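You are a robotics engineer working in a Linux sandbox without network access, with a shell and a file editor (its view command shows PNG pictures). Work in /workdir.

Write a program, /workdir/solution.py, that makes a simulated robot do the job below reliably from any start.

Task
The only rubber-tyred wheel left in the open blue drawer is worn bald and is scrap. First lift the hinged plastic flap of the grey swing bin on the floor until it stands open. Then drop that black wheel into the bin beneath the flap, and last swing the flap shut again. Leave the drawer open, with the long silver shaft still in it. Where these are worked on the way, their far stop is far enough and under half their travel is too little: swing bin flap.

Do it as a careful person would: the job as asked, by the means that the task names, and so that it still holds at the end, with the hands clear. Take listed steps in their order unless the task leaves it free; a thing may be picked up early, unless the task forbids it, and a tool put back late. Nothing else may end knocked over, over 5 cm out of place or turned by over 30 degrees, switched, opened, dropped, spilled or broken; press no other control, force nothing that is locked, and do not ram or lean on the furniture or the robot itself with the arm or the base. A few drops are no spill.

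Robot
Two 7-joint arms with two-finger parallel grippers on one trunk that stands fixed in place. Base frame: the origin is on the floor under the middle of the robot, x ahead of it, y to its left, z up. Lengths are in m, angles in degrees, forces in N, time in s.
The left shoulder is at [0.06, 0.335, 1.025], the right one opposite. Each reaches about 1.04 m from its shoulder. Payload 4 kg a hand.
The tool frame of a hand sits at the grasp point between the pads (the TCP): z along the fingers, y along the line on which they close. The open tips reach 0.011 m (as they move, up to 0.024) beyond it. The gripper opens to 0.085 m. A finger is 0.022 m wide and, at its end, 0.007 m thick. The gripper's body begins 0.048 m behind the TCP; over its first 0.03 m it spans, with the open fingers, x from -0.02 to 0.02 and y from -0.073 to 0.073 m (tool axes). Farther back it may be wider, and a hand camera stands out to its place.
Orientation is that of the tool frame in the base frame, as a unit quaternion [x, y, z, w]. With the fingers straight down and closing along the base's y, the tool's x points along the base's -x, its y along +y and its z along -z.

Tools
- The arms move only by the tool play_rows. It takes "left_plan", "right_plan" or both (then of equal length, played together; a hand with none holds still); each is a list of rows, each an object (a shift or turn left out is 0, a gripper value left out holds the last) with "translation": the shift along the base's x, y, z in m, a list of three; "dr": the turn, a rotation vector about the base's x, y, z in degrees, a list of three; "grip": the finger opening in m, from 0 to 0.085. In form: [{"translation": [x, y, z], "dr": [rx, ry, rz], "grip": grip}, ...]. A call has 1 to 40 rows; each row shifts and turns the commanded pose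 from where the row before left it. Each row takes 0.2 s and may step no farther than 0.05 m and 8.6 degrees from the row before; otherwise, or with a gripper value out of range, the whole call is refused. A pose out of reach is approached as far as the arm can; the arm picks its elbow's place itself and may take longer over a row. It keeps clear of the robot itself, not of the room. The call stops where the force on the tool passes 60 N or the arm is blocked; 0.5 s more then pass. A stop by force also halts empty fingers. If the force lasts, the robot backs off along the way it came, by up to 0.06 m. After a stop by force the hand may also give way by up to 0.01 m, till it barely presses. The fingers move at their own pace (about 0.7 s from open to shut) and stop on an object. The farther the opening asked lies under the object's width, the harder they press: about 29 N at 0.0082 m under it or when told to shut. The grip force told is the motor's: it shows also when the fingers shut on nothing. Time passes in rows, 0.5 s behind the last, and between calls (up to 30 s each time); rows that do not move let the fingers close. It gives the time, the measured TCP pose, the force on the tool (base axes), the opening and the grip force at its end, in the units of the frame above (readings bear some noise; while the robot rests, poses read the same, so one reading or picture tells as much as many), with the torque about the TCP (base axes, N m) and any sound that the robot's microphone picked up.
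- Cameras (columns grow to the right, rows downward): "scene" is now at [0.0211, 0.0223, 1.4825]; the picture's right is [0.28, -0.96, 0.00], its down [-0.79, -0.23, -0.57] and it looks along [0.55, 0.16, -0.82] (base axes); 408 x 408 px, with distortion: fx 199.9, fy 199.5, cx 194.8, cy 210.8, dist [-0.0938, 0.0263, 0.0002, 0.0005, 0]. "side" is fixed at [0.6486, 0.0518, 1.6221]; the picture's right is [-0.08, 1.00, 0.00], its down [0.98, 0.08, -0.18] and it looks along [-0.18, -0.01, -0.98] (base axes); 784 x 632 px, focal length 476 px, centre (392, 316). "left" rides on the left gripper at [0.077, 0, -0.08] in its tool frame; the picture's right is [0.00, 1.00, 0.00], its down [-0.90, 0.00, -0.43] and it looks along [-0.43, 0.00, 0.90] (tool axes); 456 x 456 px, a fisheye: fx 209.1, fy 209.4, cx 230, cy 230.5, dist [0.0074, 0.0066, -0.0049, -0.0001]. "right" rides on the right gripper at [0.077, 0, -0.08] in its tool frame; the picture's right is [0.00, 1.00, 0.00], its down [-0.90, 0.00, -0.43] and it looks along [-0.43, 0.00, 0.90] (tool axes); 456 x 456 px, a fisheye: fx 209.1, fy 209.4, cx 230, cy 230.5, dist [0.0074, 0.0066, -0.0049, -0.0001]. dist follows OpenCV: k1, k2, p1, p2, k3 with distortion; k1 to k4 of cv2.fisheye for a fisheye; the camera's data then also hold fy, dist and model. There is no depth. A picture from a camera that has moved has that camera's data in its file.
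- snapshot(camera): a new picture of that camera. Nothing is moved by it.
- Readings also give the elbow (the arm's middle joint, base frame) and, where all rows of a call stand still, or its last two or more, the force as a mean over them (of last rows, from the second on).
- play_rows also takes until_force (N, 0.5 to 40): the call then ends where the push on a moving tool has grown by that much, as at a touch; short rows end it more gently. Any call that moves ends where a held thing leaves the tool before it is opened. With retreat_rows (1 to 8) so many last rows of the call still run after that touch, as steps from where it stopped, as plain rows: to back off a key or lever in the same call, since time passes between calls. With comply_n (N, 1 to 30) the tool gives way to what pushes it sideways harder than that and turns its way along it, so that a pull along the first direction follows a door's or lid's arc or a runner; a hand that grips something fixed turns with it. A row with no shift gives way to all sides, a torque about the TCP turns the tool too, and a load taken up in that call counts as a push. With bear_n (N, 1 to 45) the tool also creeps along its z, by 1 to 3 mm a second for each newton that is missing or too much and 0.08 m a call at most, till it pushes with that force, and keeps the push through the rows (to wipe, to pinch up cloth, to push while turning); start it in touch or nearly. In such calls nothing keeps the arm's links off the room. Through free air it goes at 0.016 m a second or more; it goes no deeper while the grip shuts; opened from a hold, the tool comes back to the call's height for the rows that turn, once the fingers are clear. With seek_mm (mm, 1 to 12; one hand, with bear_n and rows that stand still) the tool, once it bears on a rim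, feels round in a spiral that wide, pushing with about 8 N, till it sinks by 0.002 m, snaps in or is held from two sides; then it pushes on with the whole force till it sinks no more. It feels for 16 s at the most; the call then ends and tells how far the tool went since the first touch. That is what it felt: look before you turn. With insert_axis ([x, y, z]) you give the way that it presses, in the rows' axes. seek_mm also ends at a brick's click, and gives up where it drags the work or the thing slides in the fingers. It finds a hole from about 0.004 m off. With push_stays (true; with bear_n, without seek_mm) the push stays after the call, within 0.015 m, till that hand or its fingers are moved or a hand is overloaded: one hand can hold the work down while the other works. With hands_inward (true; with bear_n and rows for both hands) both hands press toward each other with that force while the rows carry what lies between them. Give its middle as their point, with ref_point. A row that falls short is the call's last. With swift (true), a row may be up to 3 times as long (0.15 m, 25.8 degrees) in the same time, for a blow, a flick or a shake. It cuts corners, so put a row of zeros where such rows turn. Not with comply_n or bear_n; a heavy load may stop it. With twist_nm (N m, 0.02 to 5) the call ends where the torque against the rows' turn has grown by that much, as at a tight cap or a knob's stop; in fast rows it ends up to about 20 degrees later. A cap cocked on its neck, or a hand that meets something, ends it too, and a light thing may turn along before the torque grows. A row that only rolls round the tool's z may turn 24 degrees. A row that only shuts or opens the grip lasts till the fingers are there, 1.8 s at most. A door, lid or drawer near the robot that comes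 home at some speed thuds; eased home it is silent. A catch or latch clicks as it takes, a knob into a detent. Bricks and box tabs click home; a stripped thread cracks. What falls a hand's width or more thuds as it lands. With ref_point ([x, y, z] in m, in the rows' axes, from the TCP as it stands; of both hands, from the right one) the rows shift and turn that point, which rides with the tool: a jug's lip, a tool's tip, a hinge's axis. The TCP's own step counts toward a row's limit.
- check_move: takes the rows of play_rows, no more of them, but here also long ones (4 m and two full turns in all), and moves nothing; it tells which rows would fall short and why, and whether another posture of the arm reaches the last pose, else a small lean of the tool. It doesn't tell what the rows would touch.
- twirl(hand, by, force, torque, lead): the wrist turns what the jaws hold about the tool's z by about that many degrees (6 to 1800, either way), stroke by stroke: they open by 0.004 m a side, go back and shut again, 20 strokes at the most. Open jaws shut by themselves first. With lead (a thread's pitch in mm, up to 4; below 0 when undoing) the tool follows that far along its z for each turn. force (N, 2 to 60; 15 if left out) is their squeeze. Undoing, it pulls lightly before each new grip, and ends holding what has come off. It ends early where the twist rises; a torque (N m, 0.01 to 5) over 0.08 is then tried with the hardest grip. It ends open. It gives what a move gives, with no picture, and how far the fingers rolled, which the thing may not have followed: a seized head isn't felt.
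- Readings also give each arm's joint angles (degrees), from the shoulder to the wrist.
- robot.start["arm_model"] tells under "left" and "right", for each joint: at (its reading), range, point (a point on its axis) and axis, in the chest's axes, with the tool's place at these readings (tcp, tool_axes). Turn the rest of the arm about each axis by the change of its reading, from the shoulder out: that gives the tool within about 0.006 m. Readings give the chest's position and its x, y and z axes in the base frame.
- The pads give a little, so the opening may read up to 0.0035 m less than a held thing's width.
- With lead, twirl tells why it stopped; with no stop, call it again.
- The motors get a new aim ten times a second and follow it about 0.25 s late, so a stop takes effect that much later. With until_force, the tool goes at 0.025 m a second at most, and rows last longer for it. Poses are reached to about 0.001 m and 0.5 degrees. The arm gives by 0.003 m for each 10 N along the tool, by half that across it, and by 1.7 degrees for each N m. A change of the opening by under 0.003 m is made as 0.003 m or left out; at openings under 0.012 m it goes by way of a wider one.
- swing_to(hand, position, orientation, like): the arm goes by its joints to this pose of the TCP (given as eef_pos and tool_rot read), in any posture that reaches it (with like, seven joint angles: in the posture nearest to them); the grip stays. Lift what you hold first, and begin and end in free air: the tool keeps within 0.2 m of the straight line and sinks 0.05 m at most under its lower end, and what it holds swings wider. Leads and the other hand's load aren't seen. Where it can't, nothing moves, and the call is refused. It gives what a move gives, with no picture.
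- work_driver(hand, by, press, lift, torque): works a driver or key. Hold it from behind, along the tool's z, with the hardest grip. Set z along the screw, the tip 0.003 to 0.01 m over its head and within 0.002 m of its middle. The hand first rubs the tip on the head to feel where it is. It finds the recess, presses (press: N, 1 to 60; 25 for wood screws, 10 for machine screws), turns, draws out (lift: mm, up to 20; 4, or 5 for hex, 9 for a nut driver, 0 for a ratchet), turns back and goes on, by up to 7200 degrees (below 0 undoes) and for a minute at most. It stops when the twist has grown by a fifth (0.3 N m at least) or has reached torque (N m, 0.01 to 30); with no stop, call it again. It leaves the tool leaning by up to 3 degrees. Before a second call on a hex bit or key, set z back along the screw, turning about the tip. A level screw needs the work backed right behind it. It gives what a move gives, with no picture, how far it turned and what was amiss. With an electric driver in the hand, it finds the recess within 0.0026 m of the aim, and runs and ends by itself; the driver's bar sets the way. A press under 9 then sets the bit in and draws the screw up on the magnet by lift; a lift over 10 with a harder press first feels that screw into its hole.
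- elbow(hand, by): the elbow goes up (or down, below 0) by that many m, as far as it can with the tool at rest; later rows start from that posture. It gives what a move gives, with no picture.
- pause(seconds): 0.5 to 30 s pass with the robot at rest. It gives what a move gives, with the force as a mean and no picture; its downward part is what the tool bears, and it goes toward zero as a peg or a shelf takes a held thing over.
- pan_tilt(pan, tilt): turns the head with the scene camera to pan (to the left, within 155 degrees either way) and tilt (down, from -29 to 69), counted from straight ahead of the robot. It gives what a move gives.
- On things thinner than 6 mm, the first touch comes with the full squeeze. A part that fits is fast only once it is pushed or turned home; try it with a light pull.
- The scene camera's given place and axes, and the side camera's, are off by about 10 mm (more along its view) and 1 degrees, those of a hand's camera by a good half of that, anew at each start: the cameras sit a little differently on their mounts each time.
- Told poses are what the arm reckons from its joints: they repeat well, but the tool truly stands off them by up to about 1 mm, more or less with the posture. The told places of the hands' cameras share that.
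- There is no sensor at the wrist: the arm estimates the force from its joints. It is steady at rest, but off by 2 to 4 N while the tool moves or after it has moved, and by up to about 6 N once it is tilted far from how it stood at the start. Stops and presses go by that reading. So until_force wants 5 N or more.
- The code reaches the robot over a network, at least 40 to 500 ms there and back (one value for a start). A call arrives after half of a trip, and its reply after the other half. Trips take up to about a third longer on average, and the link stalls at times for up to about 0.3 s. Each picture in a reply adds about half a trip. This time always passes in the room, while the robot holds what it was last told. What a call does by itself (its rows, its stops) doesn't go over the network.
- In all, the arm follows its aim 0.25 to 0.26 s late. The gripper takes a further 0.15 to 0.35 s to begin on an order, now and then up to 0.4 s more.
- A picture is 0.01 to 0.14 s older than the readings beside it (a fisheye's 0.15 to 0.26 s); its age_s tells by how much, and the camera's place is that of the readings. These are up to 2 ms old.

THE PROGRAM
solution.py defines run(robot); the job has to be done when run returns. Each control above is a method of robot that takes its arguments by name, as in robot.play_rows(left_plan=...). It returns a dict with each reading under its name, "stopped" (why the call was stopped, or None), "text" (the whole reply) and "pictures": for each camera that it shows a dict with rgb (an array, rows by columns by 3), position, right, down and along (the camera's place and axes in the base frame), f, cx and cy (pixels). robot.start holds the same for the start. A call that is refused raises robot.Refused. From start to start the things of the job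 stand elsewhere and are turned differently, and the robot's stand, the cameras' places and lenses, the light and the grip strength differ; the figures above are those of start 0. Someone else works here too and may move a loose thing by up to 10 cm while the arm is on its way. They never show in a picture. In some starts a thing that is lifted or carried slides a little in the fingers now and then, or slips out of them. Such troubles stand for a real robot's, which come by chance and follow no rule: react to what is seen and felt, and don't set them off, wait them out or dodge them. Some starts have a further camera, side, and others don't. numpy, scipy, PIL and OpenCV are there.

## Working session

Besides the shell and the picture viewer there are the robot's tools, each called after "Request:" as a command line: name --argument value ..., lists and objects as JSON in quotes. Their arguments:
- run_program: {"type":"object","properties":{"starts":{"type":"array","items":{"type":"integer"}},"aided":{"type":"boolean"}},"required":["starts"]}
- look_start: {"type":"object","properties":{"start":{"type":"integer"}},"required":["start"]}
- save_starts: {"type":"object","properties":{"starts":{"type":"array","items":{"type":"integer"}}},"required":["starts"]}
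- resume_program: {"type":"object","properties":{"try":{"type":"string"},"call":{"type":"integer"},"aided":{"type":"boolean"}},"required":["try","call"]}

Start 0 reads:
t: 0.0
left_eef_pos: [0.3608, 0.4847, 0.9825]
left_tool_rot: [0.0, 1.0, 0.001, 0.001]
left_wrist_force: [0.0, 0.0, 0.0]
left_wrist_torque: [0.0, 0.0, 0.0]
left_opening: 0.0851
left_gripper_force: 0.0
left_joint angles: [-2.0, 8.4, 29.3, 110.8, -4.6, 61.8, -146.9]
left_elbow: [0.125, 0.3379, 1.4408]
right_eef_pos: [0.4596, -0.0063, 0.9612]
right_tool_rot: [0.0, 1.0, 0.0, 0.0]
right_wrist_force: [0.0, 0.0, 0.0]
right_wrist_torque: [0.0, 0.0, 0.0]
right_opening: 0.0851
right_gripper_force: 0.0
right_joint angles: [32.9, 32.2, -10.0, 79.0, 5.7, 69.3, 136.6]
right_elbow: [0.25, -0.213, 1.3811]
chest position: [0.0, 0.0001, 1.0247]
chest axes: [[1.0, -0.0002, 0.0], [0.0002, 1.0, 0.0], [0.0, 0.0, 1.0]]
head pan, tilt: [16.1, 55.3]
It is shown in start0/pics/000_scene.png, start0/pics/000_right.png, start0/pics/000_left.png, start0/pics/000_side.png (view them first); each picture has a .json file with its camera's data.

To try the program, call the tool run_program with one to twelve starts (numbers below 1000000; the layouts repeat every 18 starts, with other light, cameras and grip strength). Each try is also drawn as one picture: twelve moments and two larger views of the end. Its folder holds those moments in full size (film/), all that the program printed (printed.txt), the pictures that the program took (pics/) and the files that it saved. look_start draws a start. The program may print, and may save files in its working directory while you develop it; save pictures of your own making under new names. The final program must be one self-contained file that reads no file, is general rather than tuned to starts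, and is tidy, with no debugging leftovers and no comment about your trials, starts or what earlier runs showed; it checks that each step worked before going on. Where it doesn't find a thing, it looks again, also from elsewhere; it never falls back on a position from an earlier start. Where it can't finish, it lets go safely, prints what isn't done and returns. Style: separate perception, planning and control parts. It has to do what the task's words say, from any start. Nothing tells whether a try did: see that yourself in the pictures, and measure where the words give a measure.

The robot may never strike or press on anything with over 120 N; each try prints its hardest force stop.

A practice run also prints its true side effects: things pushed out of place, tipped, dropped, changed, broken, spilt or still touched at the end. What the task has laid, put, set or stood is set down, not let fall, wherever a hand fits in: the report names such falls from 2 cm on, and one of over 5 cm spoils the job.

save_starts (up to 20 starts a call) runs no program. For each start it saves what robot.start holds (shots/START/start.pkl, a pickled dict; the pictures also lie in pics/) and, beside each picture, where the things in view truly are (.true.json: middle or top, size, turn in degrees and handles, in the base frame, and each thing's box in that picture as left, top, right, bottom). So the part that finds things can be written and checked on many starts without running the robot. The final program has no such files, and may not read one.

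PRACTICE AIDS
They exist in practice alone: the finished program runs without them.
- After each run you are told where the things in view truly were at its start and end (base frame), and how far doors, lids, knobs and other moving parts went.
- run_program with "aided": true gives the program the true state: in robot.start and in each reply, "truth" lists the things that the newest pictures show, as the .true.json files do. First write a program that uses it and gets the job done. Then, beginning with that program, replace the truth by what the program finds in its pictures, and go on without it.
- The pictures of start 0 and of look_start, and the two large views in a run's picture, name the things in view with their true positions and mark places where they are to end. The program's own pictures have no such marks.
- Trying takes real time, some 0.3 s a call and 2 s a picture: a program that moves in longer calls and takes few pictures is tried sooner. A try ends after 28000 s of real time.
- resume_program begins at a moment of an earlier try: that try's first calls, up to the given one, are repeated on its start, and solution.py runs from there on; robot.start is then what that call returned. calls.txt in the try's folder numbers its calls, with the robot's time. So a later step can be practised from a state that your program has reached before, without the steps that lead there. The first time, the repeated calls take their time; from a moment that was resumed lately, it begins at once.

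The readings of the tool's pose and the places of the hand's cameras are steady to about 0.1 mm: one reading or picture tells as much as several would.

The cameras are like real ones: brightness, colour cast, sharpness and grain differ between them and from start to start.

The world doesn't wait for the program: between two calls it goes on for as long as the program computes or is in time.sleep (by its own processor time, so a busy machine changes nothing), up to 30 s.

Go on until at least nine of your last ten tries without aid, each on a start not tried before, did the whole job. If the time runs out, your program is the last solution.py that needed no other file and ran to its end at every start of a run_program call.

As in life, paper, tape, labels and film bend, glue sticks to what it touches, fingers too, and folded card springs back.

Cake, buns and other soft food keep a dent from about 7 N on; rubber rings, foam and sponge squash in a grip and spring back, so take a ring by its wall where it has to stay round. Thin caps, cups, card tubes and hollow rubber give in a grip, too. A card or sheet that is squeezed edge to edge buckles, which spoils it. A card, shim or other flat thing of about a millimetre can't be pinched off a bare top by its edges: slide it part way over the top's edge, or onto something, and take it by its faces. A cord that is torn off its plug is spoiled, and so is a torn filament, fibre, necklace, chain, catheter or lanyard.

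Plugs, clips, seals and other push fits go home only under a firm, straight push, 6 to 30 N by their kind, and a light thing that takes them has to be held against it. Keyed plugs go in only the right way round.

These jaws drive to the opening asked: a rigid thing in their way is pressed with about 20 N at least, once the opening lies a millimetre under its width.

```bash
cd /workdir; ls -laR . | head -50; for f in start0/pics/*.json; do echo $f; cat $f; echo; done; nproc; free -g; python3 -c "import sys, numpy, scipy, cv2, PIL; print(sys.version, numpy.__version__, scipy.__version__, cv2.__version__, PIL.__version__)"
```

```text
.:
total 16
drwxr-xr-x  4 agent agent 4096 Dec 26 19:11 .
drwxr-xr-x 22 root  root  4096 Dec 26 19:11 ..
drwxr-xr-x  2 agent agent 4096 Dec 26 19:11 pics
drwxr-xr-x  3 agent agent 4096 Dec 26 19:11 start0

./pics:
total 8
drwxr-xr-x 2 agent agent 4096 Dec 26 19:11 .
drwxr-xr-x 4 agent agent 4096 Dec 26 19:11 ..

./start0:
total 12
drwxr-xr-x 3 agent agent 4096 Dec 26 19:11 .
drwxr-xr-x 4 agent agent 4096 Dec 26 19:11 ..
drwxr-xr-x 2 agent agent 4096 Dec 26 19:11 pics

./start0/pics:
total 1484
drwxr-xr-x 2 agent agent   4096 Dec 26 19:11 .
drwxr-xr-x 3 agent agent   4096 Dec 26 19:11 ..
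-rw-r--r-- 1 agent agent    271 Jan  1  1970 000_left.json
-rw-r--r-- 1 agent agent 241854 Jan  1  1970 000_left.png
-rw-r--r-- 1 agent agent    273 Jan  1  1970 000_right.json
-rw-r--r-- 1 agent agent 294858 Jan  1  1970 000_right.png
-rw-r--r-- 1 agent agent    276 Jan  1  1970 000_scene.json
-rw-r--r-- 1 agent agent 258831 Jan  1  1970 000_scene.png
-rw-r--r-- 1 agent agent    198 Jan  1  1970 000_side.json
-rw-r--r-- 1 agent agent 691270 Jan  1  1970 000_side.png
start0/pics/000_left.json
{"position": [0.284, 0.4846, 1.0621], "right": [0.0006, 1.0, 0.0018], "down": [0.9018, -0.0013, 0.4322], "along": [0.4322, 0.0014, -0.9018], "f": 209.1, "cx": 230.0, "cy": 230.5, "fy": 209.4, "dist": [0.0074, 0.0066, -0.0049, -0.0001], "model": "fisheye", "age_s": 0.193}
start0/pics/000_right.json
{"position": [0.3824, -0.0062, 1.0414], "right": [0.0006, 1.0, -0.0002], "down": [0.903, -0.0004, 0.4296], "along": [0.4296, -0.0004, -0.903], "f": 209.1, "cx": 230.0, "cy": 230.5, "fy": 209.4, "dist": [0.0074, 0.0066, -0.0049, -0.0001], "model": "fisheye", "age_s": 0.195}
start0/pics/000_scene.json
{"position": [0.0211, 0.0223, 1.4825], "right": [0.2775, -0.9607, 0.0], "down": [-0.7902, -0.2282, -0.5687], "along": [0.5464, 0.1578, -0.8225], "f": 199.9, "cx": 194.8, "cy": 210.8, "fy": 199.5, "dist": [-0.0938, 0.0263, 0.0002, 0.0005, 0], "model": "radial", "age_s": 0.022}
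start0/pics/000_side.json
{"position": [0.6486, 0.0518, 1.6221], "right": [-0.0795, 0.9968, 0.0], "down": [0.9808, 0.0782, -0.1786], "along": [-0.1781, -0.0142, -0.9839], "f": 476.3, "cx": 392.0, "cy": 316.0, "age_s": 0.079}
2
               total        used        free      shared  buff/cache   available
Mem:               3           0           3           0           0           3
Swap:              0           0           0
3.13.15 (main, Aug  5 2026, 12:25:43) [GCC 15.3.0] 2.3.5 1.16.1 4.12.0 12.3.0
```

View /workdir/start0/pics/000_scene.png

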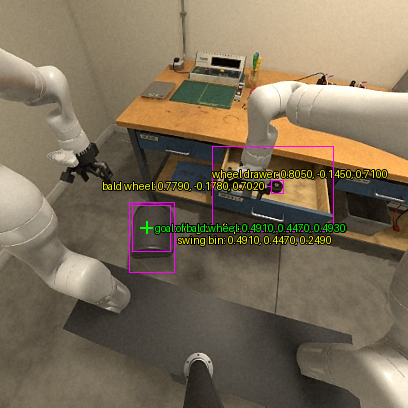

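View /workdir/start0/pics/000_side.png

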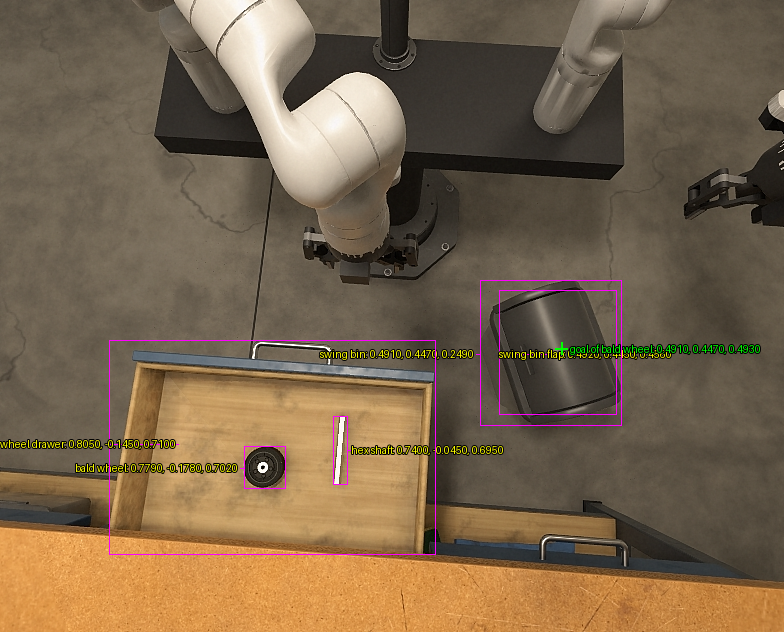

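View /workdir/start0/pics/000_left.png

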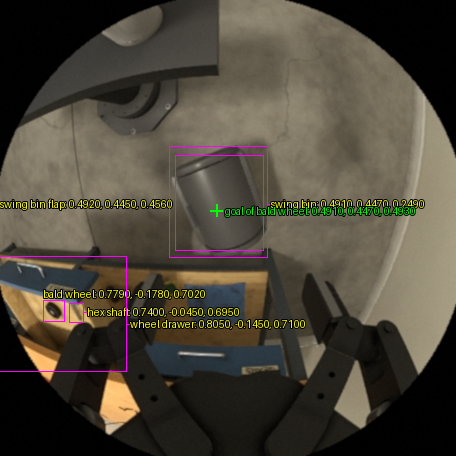

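View /workdir/start0/pics/000_right.png

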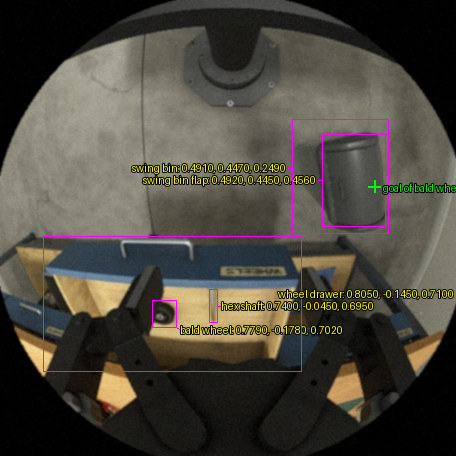

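Request:
save_starts --starts '[0,1,2,3,4,5,6,7,8,9,10,11,12,13,14,15,16,17]'

```text
shots/0: start.pkl, pics/000_scene.true.json, pics/000_right.true.json, pics/000_left.true.json, pics/000_side.true.json
shots/1: start.pkl, pics/000_scene.true.json, pics/000_right.true.json, pics/000_left.true.json, pics/000_side.true.json
shots/2: start.pkl, pics/000_scene.true.json, pics/000_right.true.json, pics/000_left.true.json, pics/000_side.true.json
shots/3: start.pkl, pics/000_scene.true.json, pics/000_right.true.json, pics/000_left.true.json, pics/000_side.true.json
shots/4: start.pkl, pics/000_scene.true.json, pics/000_right.true.json, pics/000_left.true.json, pics/000_side.true.json
shots/5: start.pkl, pics/000_scene.true.json, pics/000_right.true.json, pics/000_left.true.json, pics/000_side.true.json
shots/6: start.pkl, pics/000_scene.true.json, pics/000_right.true.json, pics/000_left.true.json, pics/000_side.true.json
shots/7: start.pkl, pics/000_scene.true.json, pics/000_right.true.json, pics/000_left.true.json, pics/000_side.true.json
shots/8: start.pkl, pics/000_scene.true.json, pics/000_right.true.json, pics/000_left.true.json, pics/000_side.true.json
shots/9: start.pkl, pics/000_scene.true.json, pics/000_right.true.json, pics/000_left.true.json, pics/000_side.true.json
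shots/10: start.pkl, pics/000_scene.true.json, pics/000_right.true.json, pics/000_left.true.json, pics/000_side.true.json
shots/11: start.pkl, pics/000_scene.true.json, pics/000_right.true.json, pics/000_left.true.json, pics/000_side.true.json
shots/12: start.pkl, pics/000_scene.true.json, pics/000_right.true.json, pics/000_left.true.json, pics/000_side.true.json
shots/13: start.pkl, pics/000_scene.true.json, pics/000_right.true.json, pics/000_left.true.json, pics/000_side.true.json
shots/14: start.pkl, pics/000_scene.true.json, pics/000_right.true.json, pics/000_left.true.json, pics/000_side.true.json
shots/15: start.pkl, pics/000_scene.true.json, pics/000_right.true.json, pics/000_left.true.json, pics/000_side.true.json
shots/16: start.pkl, pics/000_scene.true.json, pics/000_right.true.json, pics/000_left.true.json, pics/000_side.true.json
shots/17: start.pkl, pics/000_scene.true.json, pics/000_right.true.json, pics/000_left.true.json, pics/000_side.true.json
```

```bash
cd /workdir; ls shots/0 shots/0/pics; cat shots/0/pics/000_side.true.json; echo; python3 -c "
import pickle
s=pickle.load(open('shots/0/start.pkl','rb'))
for k,v in s.items():
    if k=='pictures':
        for c,p in v.items(): print(c,{a:(b.shape if a=='rgb' else b) for a,b in p.items()})
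    else: print(k,':',v)
"
```

```text
shots/0:
pics
start.pkl

shots/0/pics:
000_left.json
000_left.png
000_left.true.json
000_right.json
000_right.png
000_right.true.json
000_scene.json
000_scene.png
000_scene.true.json
000_side.json
000_side.png
000_side.true.json
{"time_s": 0.0, "things": [{"name": "swing bin flap", "centre": [0.492, 0.445, 0.456], "handles": [[0.524, 0.358, 0.451]], "moves": "turns", "axis": [0.94, 0.35, 0.0], "pivot": [0.491, 0.447, 0.484], "now": 0.0, "shut_open": [0.0, -62.0], "box": [499, 290, 616, 414]}, {"name": "bald wheel", "centre": [0.779, -0.178, 0.702], "size": [0.07, 0.07, 0.027], "yaw": 75.0, "tilt": 0, "foot_top_z": [0.689, 0.715], "box": [244, 446, 285, 488]}, {"name": "swing bin", "centre": [0.491, 0.447, 0.249], "size": [0.32, 0.26, 0.497], "yaw": 20.0, "tilt": 0, "foot_top_z": [0.0, 0.497], "box": [480, 280, 621, 425]}, {"name": "hex shaft", "centre": [0.74, -0.045, 0.695], "size": [0.013, 0.015, 0.12], "yaw": -90.0, "tilt": 90, "foot_top_z": [0.689, 0.702], "box": [333, 416, 347, 484]}, {"name": "wheel drawer", "centre": [0.805, -0.145, 0.71], "handles": [[0.557, -0.145, 0.724]], "moves": "slides", "axis": [-1.0, 0.0, 0.0], "now": 0.3, "shut_open": [0.0, 0.4], "box": [109, 340, 435, 554]}]}
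stopped : None
text : t: 0.0
left_eef_pos: [0.3608, 0.4847, 0.9825]
left_tool_rot: [0.0, 1.0, 0.001, 0.001]
left_wrist_force: [0.0, 0.0, 0.0]
left_wrist_torque: [0.0, 0.0, 0.0]
left_opening: 0.0851
left_gripper_force: 0.0
left_joint angles: [-2.0, 8.4, 29.3, 110.8, -4.6, 61.8, -146.9]
left_elbow: [0.125, 0.3379, 1.4408]
right_eef_pos: [0.4596, -0.0063, 0.9612]
right_tool_rot: [0.0, 1.0, 0.0, 0.0]
right_wrist_force: [0.0, 0.0, 0.0]
right_wrist_torque: [0.0, 0.0, 0.0]
right_opening: 0.0851
right_gripper_force: 0.0
right_joint angles: [32.9, 32.2, -10.0, 79.0, 5.7, 69.3, 136.6]
right_elbow: [0.25, -0.213, 1.3811]
chest position: [0.0, 0.0001, 1.0247]
chest axes: [[1.0, -0.0002, 0.0], [0.0002, 1.0, 0.0], [0.0, 0.0, 1.0]]
head pan, tilt: [16.1, 55.3]
t : 0.0
left_eef_pos : [0.3608, 0.4847, 0.9825]
left_tool_rot : [0.0, 1.0, 0.001, 0.001]
left_wrist_force : [0.0, 0.0, 0.0]
left_wrist_torque : [0.0, 0.0, 0.0]
left_opening : 0.0851
left_gripper_force : 0.0
left_joint angles : [-2.0, 8.4, 29.3, 110.8, -4.6, 61.8, -146.9]
left_elbow : [0.125, 0.3379, 1.4408]
right_eef_pos : [0.4596, -0.0063, 0.9612]
right_tool_rot : [0.0, 1.0, 0.0, 0.0]
right_wrist_force : [0.0, 0.0, 0.0]
right_wrist_torque : [0.0, 0.0, 0.0]
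right_opening : 0.0851
right_gripper_force : 0.0
right_joint angles : [32.9, 32.2, -10.0, 79.0, 5.7, 69.3, 136.6]
right_elbow : [0.25, -0.213, 1.3811]
chest position : [0.0, 0.0001, 1.0247]
chest axes : [[1.0, -0.0002, 0.0], [0.0002, 1.0, 0.0], [0.0, 0.0, 1.0]]
head pan, tilt : [16.1, 55.3]
scene {'position': array([0.0211, 0.0223, 1.4825]), 'right': array([ 0.2775, -0.9607,  0.    ]), 'down': array([-0.7902, -0.2282, -0.5687]), 'along': array([ 0.5464,  0.1578, -0.8225]), 'f': 199.9, 'cx': 194.8, 'cy': 210.8, 'fy': 199.5, 'dist': array([-0.0938,  0.0263,  0.0002,  0.0005,  0.    ]), 'model': 'radial', 'age_s': 0.022, 'rgb': (408, 408, 3)}
right {'position': array([ 0.3824, -0.0062,  1.0414]), 'right': array([ 6.e-04,  1.e+00, -2.e-04]), 'down': array([ 9.030e-01, -4.000e-04,  4.296e-01]), 'along': array([ 4.296e-01, -4.000e-04, -9.030e-01]), 'f': 209.1, 'cx': 230.0, 'cy': 230.5, 'fy': 209.4, 'dist': array([ 0.0074,  0.0066, -0.0049, -0.0001]), 'model': 'fisheye', 'age_s': 0.195, 'rgb': (456, 456, 3)}
left {'position': array([0.284 , 0.4846, 1.0621]), 'right': array([6.0e-04, 1.0e+00, 1.8e-03]), 'down': array([ 0.9018, -0.0013,  0.4322]), 'along': array([ 0.4322,  0.0014, -0.9018]), 'f': 209.1, 'cx': 230.0, 'cy': 230.5, 'fy': 209.4, 'dist': array([ 0.0074,  0.0066, -0.0049, -0.0001]), 'model': 'fisheye', 'age_s': 0.193, 'rgb': (456, 456, 3)}
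side {'position': array([0.6486, 0.0518, 1.6221]), 'right': array([-0.0795,  0.9968,  0.    ]), 'down': array([ 0.9808,  0.0782, -0.1786]), 'along': array([-0.1781, -0.0142, -0.9839]), 'f': 476.3, 'cx': 392.0, 'cy': 316.0, 'age_s': 0.079, 'rgb': (632, 784, 3)}
arm_model : {'left': {'at': [-1.95, 8.43, 29.27, 110.81, -4.64, 61.77, -146.85], 'range': [[-175.0, 175.0], [-126.0, 126.0], [-175.0, 175.0], [2.0, 145.0], [-175.0, 175.0], [-117.0, 117.0], [-175.0, 175.0]], 'point': [[0.06, 0.33, -0.1284], [0.0598, 0.3354, 0.0], [0.0904, 0.3428, 0.2081], [0.1245, 0.3384, 0.4158], [0.2817, 0.4335, 0.3171], [0.36, 0.4844, 0.2672], [0.3604, 0.4846, 0.0998]], 'axis': [[0.0, 0.0, -1.0], [-0.034, 0.9994, 0.0], [0.1465, 0.005, 0.9892], [-0.513, 0.8554, 0.0717], [0.7385, 0.4824, -0.471], [-0.5467, 0.8373, 0.0003], [0.0018, 0.0015, -1.0]], 'slides': [False, False, False, False, False, False, False], 'tcp': [0.3607, 0.4848, -0.0423], 'tool_axes': [[-1.0, 0.0001, -0.0018], [0.0001, 1.0, 0.0015], [0.0018, 0.0015, -1.0]]}, 'right': {'at': [32.92, 32.22, -9.97, 78.96, 5.66, 69.35, 136.59], 'range': [[-175.0, 175.0], [-126.0, 126.0], [-175.0, 175.0], [2.0, 145.0], [-175.0, 175.0], [-117.0, 117.0], [-175.0, 175.0]], 'point': [[0.06, -0.33, -0.1284], [0.0629, -0.3345, 0.0], [0.1605, -0.2789, 0.178], [0.2505, -0.2132, 0.3565], [0.388, -0.0744, 0.2835], [0.4599, -0.0062, 0.246], [0.4596, -0.0062, 0.0786]], 'axis': [[0.0, 0.0, 1.0], [-0.5435, 0.8394, 0.0], [-0.4476, -0.2898, -0.846], [-0.6583, 0.7471, 0.0923], [-0.6797, -0.6427, 0.3535], [-0.687, 0.7267, 0.0002], [0.0007, 0.0005, 1.0]], 'slides': [False, False, False, False, False, False, False], 'tcp': [0.4595, -0.0063, -0.0635], 'tool_axes': [[-1.0, 0.0004, 0.0007], [0.0004, 1.0, -0.0005], [-0.0007, -0.0005, -1.0]]}}
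```

```bash
cd /workdir; python3 -c "
import pickle,json,glob
for i in range(18):
    s=pickle.load(open(f'shots/{i}/start.pkl','rb'))
    T={}
    for f in glob.glob(f'shots/{i}/pics/*.true.json'):
        d=json.load(open(f))
        for t in (d if isinstance(d,list) else d.get('things',d)):
            T[t['name']]=t
    print(i, list(s['pictures']), s['left_eef_pos'], s['right_eef_pos'], s.get('chest position'))
    for n,t in T.items(): print('    ',{k:v for k,v in t.items() if 'box' not in k})
"
```

```text
0 ['scene', 'right', 'left', 'side'] [0.3608, 0.4847, 0.9825] [0.4596, -0.0063, 0.9612] [0.0, 0.0001, 1.0247]
     {'name': 'swing bin flap', 'centre': [0.492, 0.445, 0.456], 'handles': [[0.524, 0.358, 0.451]], 'moves': 'turns', 'axis': [0.94, 0.35, 0.0], 'pivot': [0.491, 0.447, 0.484], 'now': 0.0, 'shut_open': [0.0, -62.0]}
     {'name': 'bald wheel', 'centre': [0.779, -0.178, 0.702], 'size': [0.07, 0.07, 0.027], 'yaw': 75.0, 'tilt': 0, 'foot_top_z': [0.689, 0.715]}
     {'name': 'swing bin', 'centre': [0.491, 0.447, 0.249], 'size': [0.32, 0.26, 0.497], 'yaw': 20.0, 'tilt': 0, 'foot_top_z': [0.0, 0.497]}
     {'name': 'hex shaft', 'centre': [0.74, -0.045, 0.695], 'size': [0.013, 0.015, 0.12], 'yaw': -90.0, 'tilt': 90, 'foot_top_z': [0.689, 0.702]}
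     {'name': 'wheel drawer', 'centre': [0.805, -0.145, 0.71], 'handles': [[0.557, -0.145, 0.724]], 'moves': 'slides', 'axis': [-1.0, 0.0, 0.0], 'now': 0.3, 'shut_open': [0.0, 0.4]}
1 ['scene', 'right', 'left', 'side'] [0.3403, 0.5174, 0.9169] [0.3757, 0.0175, 0.9704] [-0.0001, 0.0, 1.0245]
     {'name': 'swing bin flap', 'centre': [0.644, 0.554, 0.456], 'handles': [[0.734, 0.535, 0.451]], 'moves': 'turns', 'axis': [0.21, 0.98, 0.0], 'pivot': [0.642, 0.555, 0.484], 'now': 0.0, 'shut_open': [0.0, -62.0]}
     {'name': 'bald wheel', 'centre': [0.744, -0.207, 0.702], 'size': [0.07, 0.07, 0.027], 'yaw': 90.0, 'tilt': 0, 'foot_top_z': [0.689, 0.715]}
     {'name': 'swing bin', 'centre': [0.642, 0.555, 0.249], 'size': [0.32, 0.26, 0.497], 'yaw': 78.0, 'tilt': 0, 'foot_top_z': [0.0, 0.497]}
2 ['scene', 'right', 'left', 'side'] [0.599, 0.497, 0.9346] [0.535, -0.0988, 0.8982] [-0.0, -0.0, 1.0248]
     {'name': 'swing bin flap', 'centre': [0.475, 0.232, 0.456], 'handles': [[0.385, 0.25, 0.451]], 'moves': 'turns', 'axis': [-0.2, -0.98, 0.0], 'pivot': [0.477, 0.232, 0.484], 'now': 0.0, 'shut_open': [0.0, -62.0]}
     {'name': 'bald wheel', 'centre': [0.766, -0.363, 0.702], 'size': [0.07, 0.07, 0.027], 'yaw': -32.0, 'tilt': 0, 'foot_top_z': [0.689, 0.715]}
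     {'name': 'swing bin', 'centre': [0.477, 0.232, 0.249], 'size': [0.32, 0.26, 0.497], 'yaw': -101.0, 'tilt': 0, 'foot_top_z': [0.0, 0.497]}
     {'name': 'hex shaft', 'centre': [0.74, -0.095, 0.695], 'size': [0.013, 0.015, 0.12], 'yaw': -90.0, 'tilt': 90, 'foot_top_z': [0.689, 0.702]}
     {'name': 'wheel drawer', 'centre': [0.805, -0.195, 0.71], 'handles': [[0.557, -0.195, 0.724]], 'moves': 'slides', 'axis': [-1.0, 0.0, 0.0], 'now': 0.3, 'shut_open': [0.0, 0.4]}
3 ['scene', 'right', 'left', 'side'] [0.5707, 0.4891, 0.9608] [0.5351, -0.0946, 0.9533] [0.0001, -0.0002, 1.0248]
     {'name': 'swing bin flap', 'centre': [0.554, 0.274, 0.456], 'handles': [[0.633, 0.322, 0.451]], 'moves': 'turns', 'axis': [-0.52, 0.86, 0.0], 'pivot': [0.552, 0.273, 0.484], 'now': 0.0, 'shut_open': [0.0, -62.0]}
     {'name': 'bald wheel', 'centre': [0.828, -0.207, 0.702], 'size': [0.07, 0.07, 0.027], 'yaw': 113.0, 'tilt': 0, 'foot_top_z': [0.689, 0.715]}
     {'name': 'swing bin', 'centre': [0.552, 0.273, 0.249], 'size': [0.32, 0.26, 0.497], 'yaw': 121.0, 'tilt': 0, 'foot_top_z': [0.0, 0.497]}
     {'name': 'hex shaft', 'centre': [0.79, -0.045, 0.695], 'size': [0.013, 0.015, 0.12], 'yaw': -90.0, 'tilt': 90, 'foot_top_z': [0.689, 0.702]}
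     {'name': 'wheel drawer', 'centre': [0.855, -0.145, 0.71], 'handles': [[0.607, -0.145, 0.724]], 'moves': 'slides', 'axis': [-1.0, 0.0, 0.0], 'now': 0.3, 'shut_open': [0.0, 0.4]}
4 ['scene', 'right', 'left', 'side'] [0.4859, 0.5741, 1.0015] [0.3734, 0.047, 0.9955] [-0.0001, 0.0001, 1.0247]
     {'name': 'swing bin flap', 'centre': [0.744, 0.513, 0.456], 'handles': [[0.735, 0.605, 0.451]], 'moves': 'turns', 'axis': [-1.0, -0.09, 0.0], 'pivot': [0.744, 0.511, 0.484], 'now': 0.0, 'shut_open': [0.0, -62.0]}
     {'name': 'bald wheel', 'centre': [0.826, -0.189, 0.702], 'size': [0.07, 0.07, 0.027], 'yaw': -131.0, 'tilt': 0, 'foot_top_z': [0.689, 0.715]}
     {'name': 'swing bin', 'centre': [0.744, 0.511, 0.249], 'size': [0.32, 0.26, 0.497], 'yaw': -175.0, 'tilt': 0, 'foot_top_z': [0.0, 0.497]}
5 ['scene', 'right', 'left', 'side'] [0.5187, 0.545, 1.0019] [0.4584, -0.0323, 0.935] [0.0001, 0.0001, 1.0248]
     {'name': 'swing bin flap', 'centre': [0.624, 0.476, 0.456], 'handles': [[0.667, 0.394, 0.451]], 'moves': 'turns', 'axis': [0.88, 0.47, 0.0], 'pivot': [0.623, 0.478, 0.484], 'now': 0.0, 'shut_open': [0.0, -62.0]}
     {'name': 'bald wheel', 'centre': [0.787, -0.163, 0.702], 'size': [0.07, 0.07, 0.027], 'yaw': -52.0, 'tilt': 0, 'foot_top_z': [0.689, 0.715]}
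     {'name': 'swing bin', 'centre': [0.623, 0.478, 0.249], 'size': [0.32, 0.26, 0.497], 'yaw': 28.0, 'tilt': 0, 'foot_top_z': [0.0, 0.497]}
     {'name': 'hex shaft', 'centre': [0.74, -0.045, 0.695], 'size': [0.013, 0.015, 0.12], 'yaw': -90.0, 'tilt': 90, 'foot_top_z': [0.689, 0.702]}
     {'name': 'wheel drawer', 'centre': [0.805, -0.145, 0.71], 'handles': [[0.557, -0.145, 0.724]], 'moves': 'slides', 'axis': [-1.0, 0.0, 0.0], 'now': 0.3, 'shut_open': [0.0, 0.4]}
6 ['scene', 'right', 'left', 'side'] [0.5283, 0.457, 1.0015] [0.4597, 0.0019, 0.8947] [0.0002, -0.0, 1.0248]
     {'name': 'swing bin flap', 'centre': [0.435, 0.314, 0.456], 'handles': [[0.421, 0.223, 0.451]], 'moves': 'turns', 'axis': [0.99, -0.15, 0.0], 'pivot': [0.435, 0.316, 0.484], 'now': 0.0, 'shut_open': [0.0, -62.0]}
     {'name': 'bald wheel', 'centre': [0.672, -0.141, 0.702], 'size': [0.07, 0.07, 0.027], 'yaw': -105.0, 'tilt': 0, 'foot_top_z': [0.689, 0.715]}
     {'name': 'swing bin', 'centre': [0.435, 0.316, 0.249], 'size': [0.32, 0.26, 0.497], 'yaw': -8.0, 'tilt': 0, 'foot_top_z': [0.0, 0.497]}
     {'name': 'hex shaft', 'centre': [0.74, 0.005, 0.695], 'size': [0.013, 0.015, 0.12], 'yaw': -90.0, 'tilt': 90, 'foot_top_z': [0.689, 0.702]}
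     {'name': 'wheel drawer', 'centre': [0.805, -0.095, 0.71], 'handles': [[0.557, -0.095, 0.724]], 'moves': 'slides', 'axis': [-1.0, 0.0, 0.0], 'now': 0.3, 'shut_open': [0.0, 0.4]}
7 ['scene', 'right', 'left', 'side'] [0.6096, 0.441, 0.9066] [0.4562, -0.0626, 0.9162] [0.0001, -0.0001, 1.0247]
     {'name': 'swing bin flap', 'centre': [0.501, 0.225, 0.456], 'handles': [[0.532, 0.312, 0.451]], 'moves': 'turns', 'axis': [-0.94, 0.34, 0.0], 'pivot': [0.5, 0.223, 0.484], 'now': 0.0, 'shut_open': [0.0, -62.0]}
     {'name': 'bald wheel', 'centre': [0.724, -0.309, 0.702], 'size': [0.07, 0.07, 0.027], 'yaw': -101.0, 'tilt': 0, 'foot_top_z': [0.689, 0.715]}
     {'name': 'swing bin', 'centre': [0.5, 0.223, 0.249], 'size': [0.32, 0.26, 0.497], 'yaw': 160.0, 'tilt': 0, 'foot_top_z': [0.0, 0.497]}
     {'name': 'hex shaft', 'centre': [0.74, -0.045, 0.695], 'size': [0.013, 0.015, 0.12], 'yaw': -90.0, 'tilt': 90, 'foot_top_z': [0.689, 0.702]}
     {'name': 'wheel drawer', 'centre': [0.805, -0.145, 0.71], 'handles': [[0.557, -0.145, 0.724]], 'moves': 'slides', 'axis': [-1.0, 0.0, 0.0], 'now': 0.3, 'shut_open': [0.0, 0.4]}
8 ['scene', 'right', 'left', 'side'] [0.5957, 0.46, 0.893] [0.4562, -0.0565, 0.9662] [0.0001, -0.0, 1.0248]
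     {'name': 'swing bin flap', 'centre': [0.554, 0.349, 0.456], 'handles': [[0.645, 0.363, 0.451]], 'moves': 'turns', 'axis': [-0.15, 0.99, 0.0], 'pivot': [0.552, 0.349, 0.484], 'now': 0.0, 'shut_open': [0.0, -62.0]}
     {'name': 'bald wheel', 'centre': [0.719, -0.323, 0.702], 'size': [0.07, 0.07, 0.027], 'yaw': -124.0, 'tilt': 0, 'foot_top_z': [0.689, 0.715]}
     {'name': 'swing bin', 'centre': [0.552, 0.349, 0.249], 'size': [0.32, 0.26, 0.497], 'yaw': 99.0, 'tilt': 0, 'foot_top_z': [0.0, 0.497]}
     {'name': 'hex shaft', 'centre': [0.74, -0.045, 0.695], 'size': [0.013, 0.015, 0.12], 'yaw': -90.0, 'tilt': 90, 'foot_top_z': [0.689, 0.702]}
     {'name': 'wheel drawer', 'centre': [0.805, -0.145, 0.71], 'handles': [[0.557, -0.145, 0.724]], 'moves': 'slides', 'axis': [-1.0, 0.0, 0.0], 'now': 0.3, 'shut_open': [0.0, 0.4]}
9 ['scene', 'right', 'left', 'side'] [0.5103, 0.5527, 1.0018] [0.376, 0.0031, 0.994] [-0.0001, 0.0, 1.0248]
     {'name': 'swing bin flap', 'centre': [0.503, 0.346, 0.456], 'handles': [[0.453, 0.268, 0.451]], 'moves': 'turns', 'axis': [0.84, -0.54, 0.0], 'pivot': [0.504, 0.348, 0.484], 'now': 0.0, 'shut_open': [0.0, -62.0]}
     {'name': 'bald wheel', 'centre': [0.735, -0.195, 0.702], 'size': [0.07, 0.07, 0.027], 'yaw': 112.0, 'tilt': 0, 'foot_top_z': [0.689, 0.715]}
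     {'name': 'swing bin', 'centre': [0.504, 0.348, 0.249], 'size': [0.32, 0.26, 0.497], 'yaw': -33.0, 'tilt': 0, 'foot_top_z': [0.0, 0.497]}
10 ['scene', 'right', 'left', 'side'] [0.5844, 0.3752, 0.8973] [0.4576, -0.0488, 0.9325] [0.0001, -0.0001, 1.0249]
     {'name': 'swing bin flap', 'centre': [0.487, 0.258, 0.456], 'handles': [[0.547, 0.189, 0.451]], 'moves': 'turns', 'axis': [0.75, 0.66, 0.0], 'pivot': [0.485, 0.26, 0.484], 'now': 0.0, 'shut_open': [0.0, -62.0]}
     {'name': 'bald wheel', 'centre': [0.774, -0.207, 0.702], 'size': [0.07, 0.07, 0.027], 'yaw': 51.0, 'tilt': 0, 'foot_top_z': [0.689, 0.715]}
     {'name': 'swing bin', 'centre': [0.485, 0.26, 0.249], 'size': [0.32, 0.26, 0.497], 'yaw': 41.0, 'tilt': 0, 'foot_top_z': [0.0, 0.497]}
     {'name': 'hex shaft', 'centre': [0.74, 0.005, 0.695], 'size': [0.013, 0.015, 0.12], 'yaw': -90.0, 'tilt': 90, 'foot_top_z': [0.689, 0.702]}
     {'name': 'wheel drawer', 'centre': [0.805, -0.095, 0.71], 'handles': [[0.557, -0.095, 0.724]], 'moves': 'slides', 'axis': [-1.0, 0.0, 0.0], 'now': 0.3, 'shut_open': [0.0, 0.4]}
11 ['scene', 'right', 'left', 'side'] [0.6119, 0.4336, 0.9359] [0.5891, -0.2075, 0.9296] [-0.0001, -0.0001, 1.0248]
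     {'name': 'swing bin flap', 'centre': [0.705, 0.223, 0.456], 'handles': [[0.797, 0.223, 0.451]], 'moves': 'turns', 'axis': [0.0, 1.0, 0.0], 'pivot': [0.703, 0.223, 0.484], 'now': 0.0, 'shut_open': [0.0, -62.0]}
     {'name': 'bald wheel', 'centre': [0.779, -0.355, 0.702], 'size': [0.07, 0.07, 0.027], 'yaw': 128.0, 'tilt': 0, 'foot_top_z': [0.689, 0.715]}
     {'name': 'swing bin', 'centre': [0.703, 0.223, 0.249], 'size': [0.32, 0.26, 0.497], 'yaw': 90.0, 'tilt': 0, 'foot_top_z': [0.0, 0.497]}
     {'name': 'hex shaft', 'centre': [0.74, -0.095, 0.695], 'size': [0.013, 0.015, 0.12], 'yaw': -90.0, 'tilt': 90, 'foot_top_z': [0.689, 0.702]}
     {'name': 'wheel drawer', 'centre': [0.805, -0.195, 0.71], 'handles': [[0.557, -0.195, 0.724]], 'moves': 'slides', 'axis': [-1.0, 0.0, 0.0], 'now': 0.3, 'shut_open': [0.0, 0.4]}
12 ['scene', 'right', 'left', 'side'] [0.5973, 0.458, 0.9113] [0.5318, -0.1113, 0.9195] [-0.0001, -0.0001, 1.0247]
     {'name': 'swing bin flap', 'centre': [0.576, 0.294, 0.456], 'handles': [[0.553, 0.205, 0.451]], 'moves': 'turns', 'axis': [0.97, -0.26, 0.0], 'pivot': [0.577, 0.296, 0.484], 'now': 0.0, 'shut_open': [0.0, -62.0]}
     {'name': 'bald wheel', 'centre': [0.733, -0.184, 0.702], 'size': [0.07, 0.07, 0.027], 'yaw': -64.0, 'tilt': 0, 'foot_top_z': [0.689, 0.715]}
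     {'name': 'swing bin', 'centre': [0.577, 0.296, 0.249], 'size': [0.32, 0.26, 0.497], 'yaw': -15.0, 'tilt': 0, 'foot_top_z': [0.0, 0.497]}
     {'name': 'hex shaft', 'centre': [0.74, -0.045, 0.695], 'size': [0.013, 0.015, 0.12], 'yaw': -90.0, 'tilt': 90, 'foot_top_z': [0.689, 0.702]}
     {'name': 'wheel drawer', 'centre': [0.805, -0.145, 0.71], 'handles': [[0.557, -0.145, 0.724]], 'moves': 'slides', 'axis': [-1.0, 0.0, 0.0], 'now': 0.3, 'shut_open': [0.0, 0.4]}
13 ['scene', 'right', 'left', 'side'] [0.4846, 0.5351, 0.9929] [0.3762, 0.0225, 0.9703] [-0.0, 0.0, 1.0246]
     {'name': 'swing bin flap', 'centre': [0.634, 0.435, 0.456], 'handles': [[0.578, 0.508, 0.451]], 'moves': 'turns', 'axis': [-0.8, -0.6, 0.0], 'pivot': [0.635, 0.433, 0.484], 'now': 0.0, 'shut_open': [0.0, -62.0]}
     {'name': 'bald wheel', 'centre': [0.745, -0.185, 0.702], 'size': [0.07, 0.07, 0.027], 'yaw': -152.0, 'tilt': 0, 'foot_top_z': [0.689, 0.715]}
     {'name': 'swing bin', 'centre': [0.635, 0.433, 0.249], 'size': [0.32, 0.26, 0.497], 'yaw': -143.0, 'tilt': 0, 'foot_top_z': [0.0, 0.497]}
14 ['scene', 'right', 'left', 'side'] [0.3613, 0.4729, 0.9809] [0.3745, 0.0386, 0.9041] [0.0002, 0.0, 1.0248]
     {'name': 'swing bin flap', 'centre': [0.443, 0.436, 0.456], 'handles': [[0.372, 0.495, 0.451]], 'moves': 'turns', 'axis': [-0.64, -0.77, 0.0], 'pivot': [0.445, 0.435, 0.484], 'now': 0.0, 'shut_open': [0.0, -62.0]}
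     {'name': 'bald wheel', 'centre': [0.76, -0.127, 0.702], 'size': [0.07, 0.07, 0.027], 'yaw': 99.0, 'tilt': 0, 'foot_top_z': [0.689, 0.715]}
     {'name': 'swing bin', 'centre': [0.445, 0.435, 0.249], 'size': [0.32, 0.26, 0.497], 'yaw': -130.0, 'tilt': 0, 'foot_top_z': [0.0, 0.497]}
     {'name': 'hex shaft', 'centre': [0.74, 0.005, 0.695], 'size': [0.013, 0.015, 0.12], 'yaw': -90.0, 'tilt': 90, 'foot_top_z': [0.689, 0.702]}
15 ['scene', 'right', 'left', 'side'] [0.5156, 0.548, 0.962] [0.3762, 0.0065, 0.9739] [0.0001, -0.0002, 1.0248]
     {'name': 'swing bin flap', 'centre': [0.633, 0.318, 0.456], 'handles': [[0.572, 0.387, 0.451]], 'moves': 'turns', 'axis': [-0.76, -0.65, 0.0], 'pivot': [0.634, 0.316, 0.484], 'now': 0.0, 'shut_open': [0.0, -62.0]}
     {'name': 'bald wheel', 'centre': [0.836, -0.133, 0.702], 'size': [0.07, 0.07, 0.027], 'yaw': -3.0, 'tilt': 0, 'foot_top_z': [0.689, 0.715]}
     {'name': 'swing bin', 'centre': [0.634, 0.316, 0.249], 'size': [0.32, 0.26, 0.497], 'yaw': -139.0, 'tilt': 0, 'foot_top_z': [0.0, 0.497]}
16 ['scene', 'right', 'left', 'side'] [0.4769, 0.262, 0.9971] [0.5141, -0.1765, 1.0019] [0.0, 0.0, 1.0248]
     {'name': 'swing bin flap', 'centre': [0.726, 0.151, 0.456], 'handles': [[0.737, 0.059, 0.451]], 'moves': 'turns', 'axis': [0.99, 0.11, 0.0], 'pivot': [0.726, 0.153, 0.484], 'now': 0.0, 'shut_open': [0.0, -62.0]}
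     {'name': 'bald wheel', 'centre': [0.771, -0.245, 0.702], 'size': [0.07, 0.07, 0.027], 'yaw': 141.0, 'tilt': 0, 'foot_top_z': [0.689, 0.715]}
     {'name': 'swing bin', 'centre': [0.726, 0.153, 0.249], 'size': [0.32, 0.26, 0.497], 'yaw': 6.0, 'tilt': 0, 'foot_top_z': [0.0, 0.497]}
     {'name': 'wheel drawer', 'centre': [0.805, -0.095, 0.71], 'handles': [[0.557, -0.095, 0.724]], 'moves': 'slides', 'axis': [-1.0, 0.0, 0.0], 'now': 0.3, 'shut_open': [0.0, 0.4]}
     {'name': 'hex shaft', 'centre': [0.74, 0.005, 0.695], 'size': [0.013, 0.015, 0.12], 'yaw': -90.0, 'tilt': 90, 'foot_top_z': [0.689, 0.702]}
17 ['scene', 'right', 'left', 'side'] [0.4377, 0.4413, 0.9142] [0.4601, 0.0038, 0.8921] [0.0001, 0.0001, 1.0249]
     {'name': 'swing bin flap', 'centre': [0.503, 0.366, 0.456], 'handles': [[0.448, 0.292, 0.451]], 'moves': 'turns', 'axis': [0.81, -0.59, 0.0], 'pivot': [0.504, 0.368, 0.484], 'now': 0.0, 'shut_open': [0.0, -62.0]}
     {'name': 'bald wheel', 'centre': [0.705, -0.322, 0.702], 'size': [0.07, 0.07, 0.027], 'yaw': -45.0, 'tilt': 0, 'foot_top_z': [0.689, 0.715]}
     {'name': 'swing bin', 'centre': [0.504, 0.368, 0.249], 'size': [0.32, 0.26, 0.497], 'yaw': -36.0, 'tilt': 0, 'foot_top_z': [0.0, 0.497]}
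     {'name': 'hex shaft', 'centre': [0.74, -0.095, 0.695], 'size': [0.013, 0.015, 0.12], 'yaw': -90.0, 'tilt': 90, 'foot_top_z': [0.689, 0.702]}
     {'name': 'wheel drawer', 'centre': [0.805, -0.195, 0.71], 'handles': [[0.557, -0.195, 0.724]], 'moves': 'slides', 'axis': [-1.0, 0.0, 0.0], 'now': 0.3, 'shut_open': [0.0, 0.4]}
```

```bash
cd /workdir; mkdir -p my; python3 -c "
import pickle,json,glob,numpy as np
from PIL import Image, ImageDraw
for cam,sz in (('side',(392,316)),('scene',(340,340)),('left',(340,340))):
    n=5 if cam=='side' else 6
    rows=(18+n-1)//n
    W=Image.new('RGB',(sz[0]*n,sz[1]*rows))
    for i in range(18):
        s=pickle.load(open(f'shots/{i}/start.pkl','rb'))
        im=Image.fromarray(s['pictures'][cam]['rgb']).resize(sz,Image.LANCZOS)
        ImageDraw.Draw(im).text((4,4),str(i),fill=(255,255,0))
        W.paste(im,((i%n)*sz[0],(i//n)*sz[1]))
    W.save(f'my/all_{cam}.png')
"
```

```text
(no output)
```

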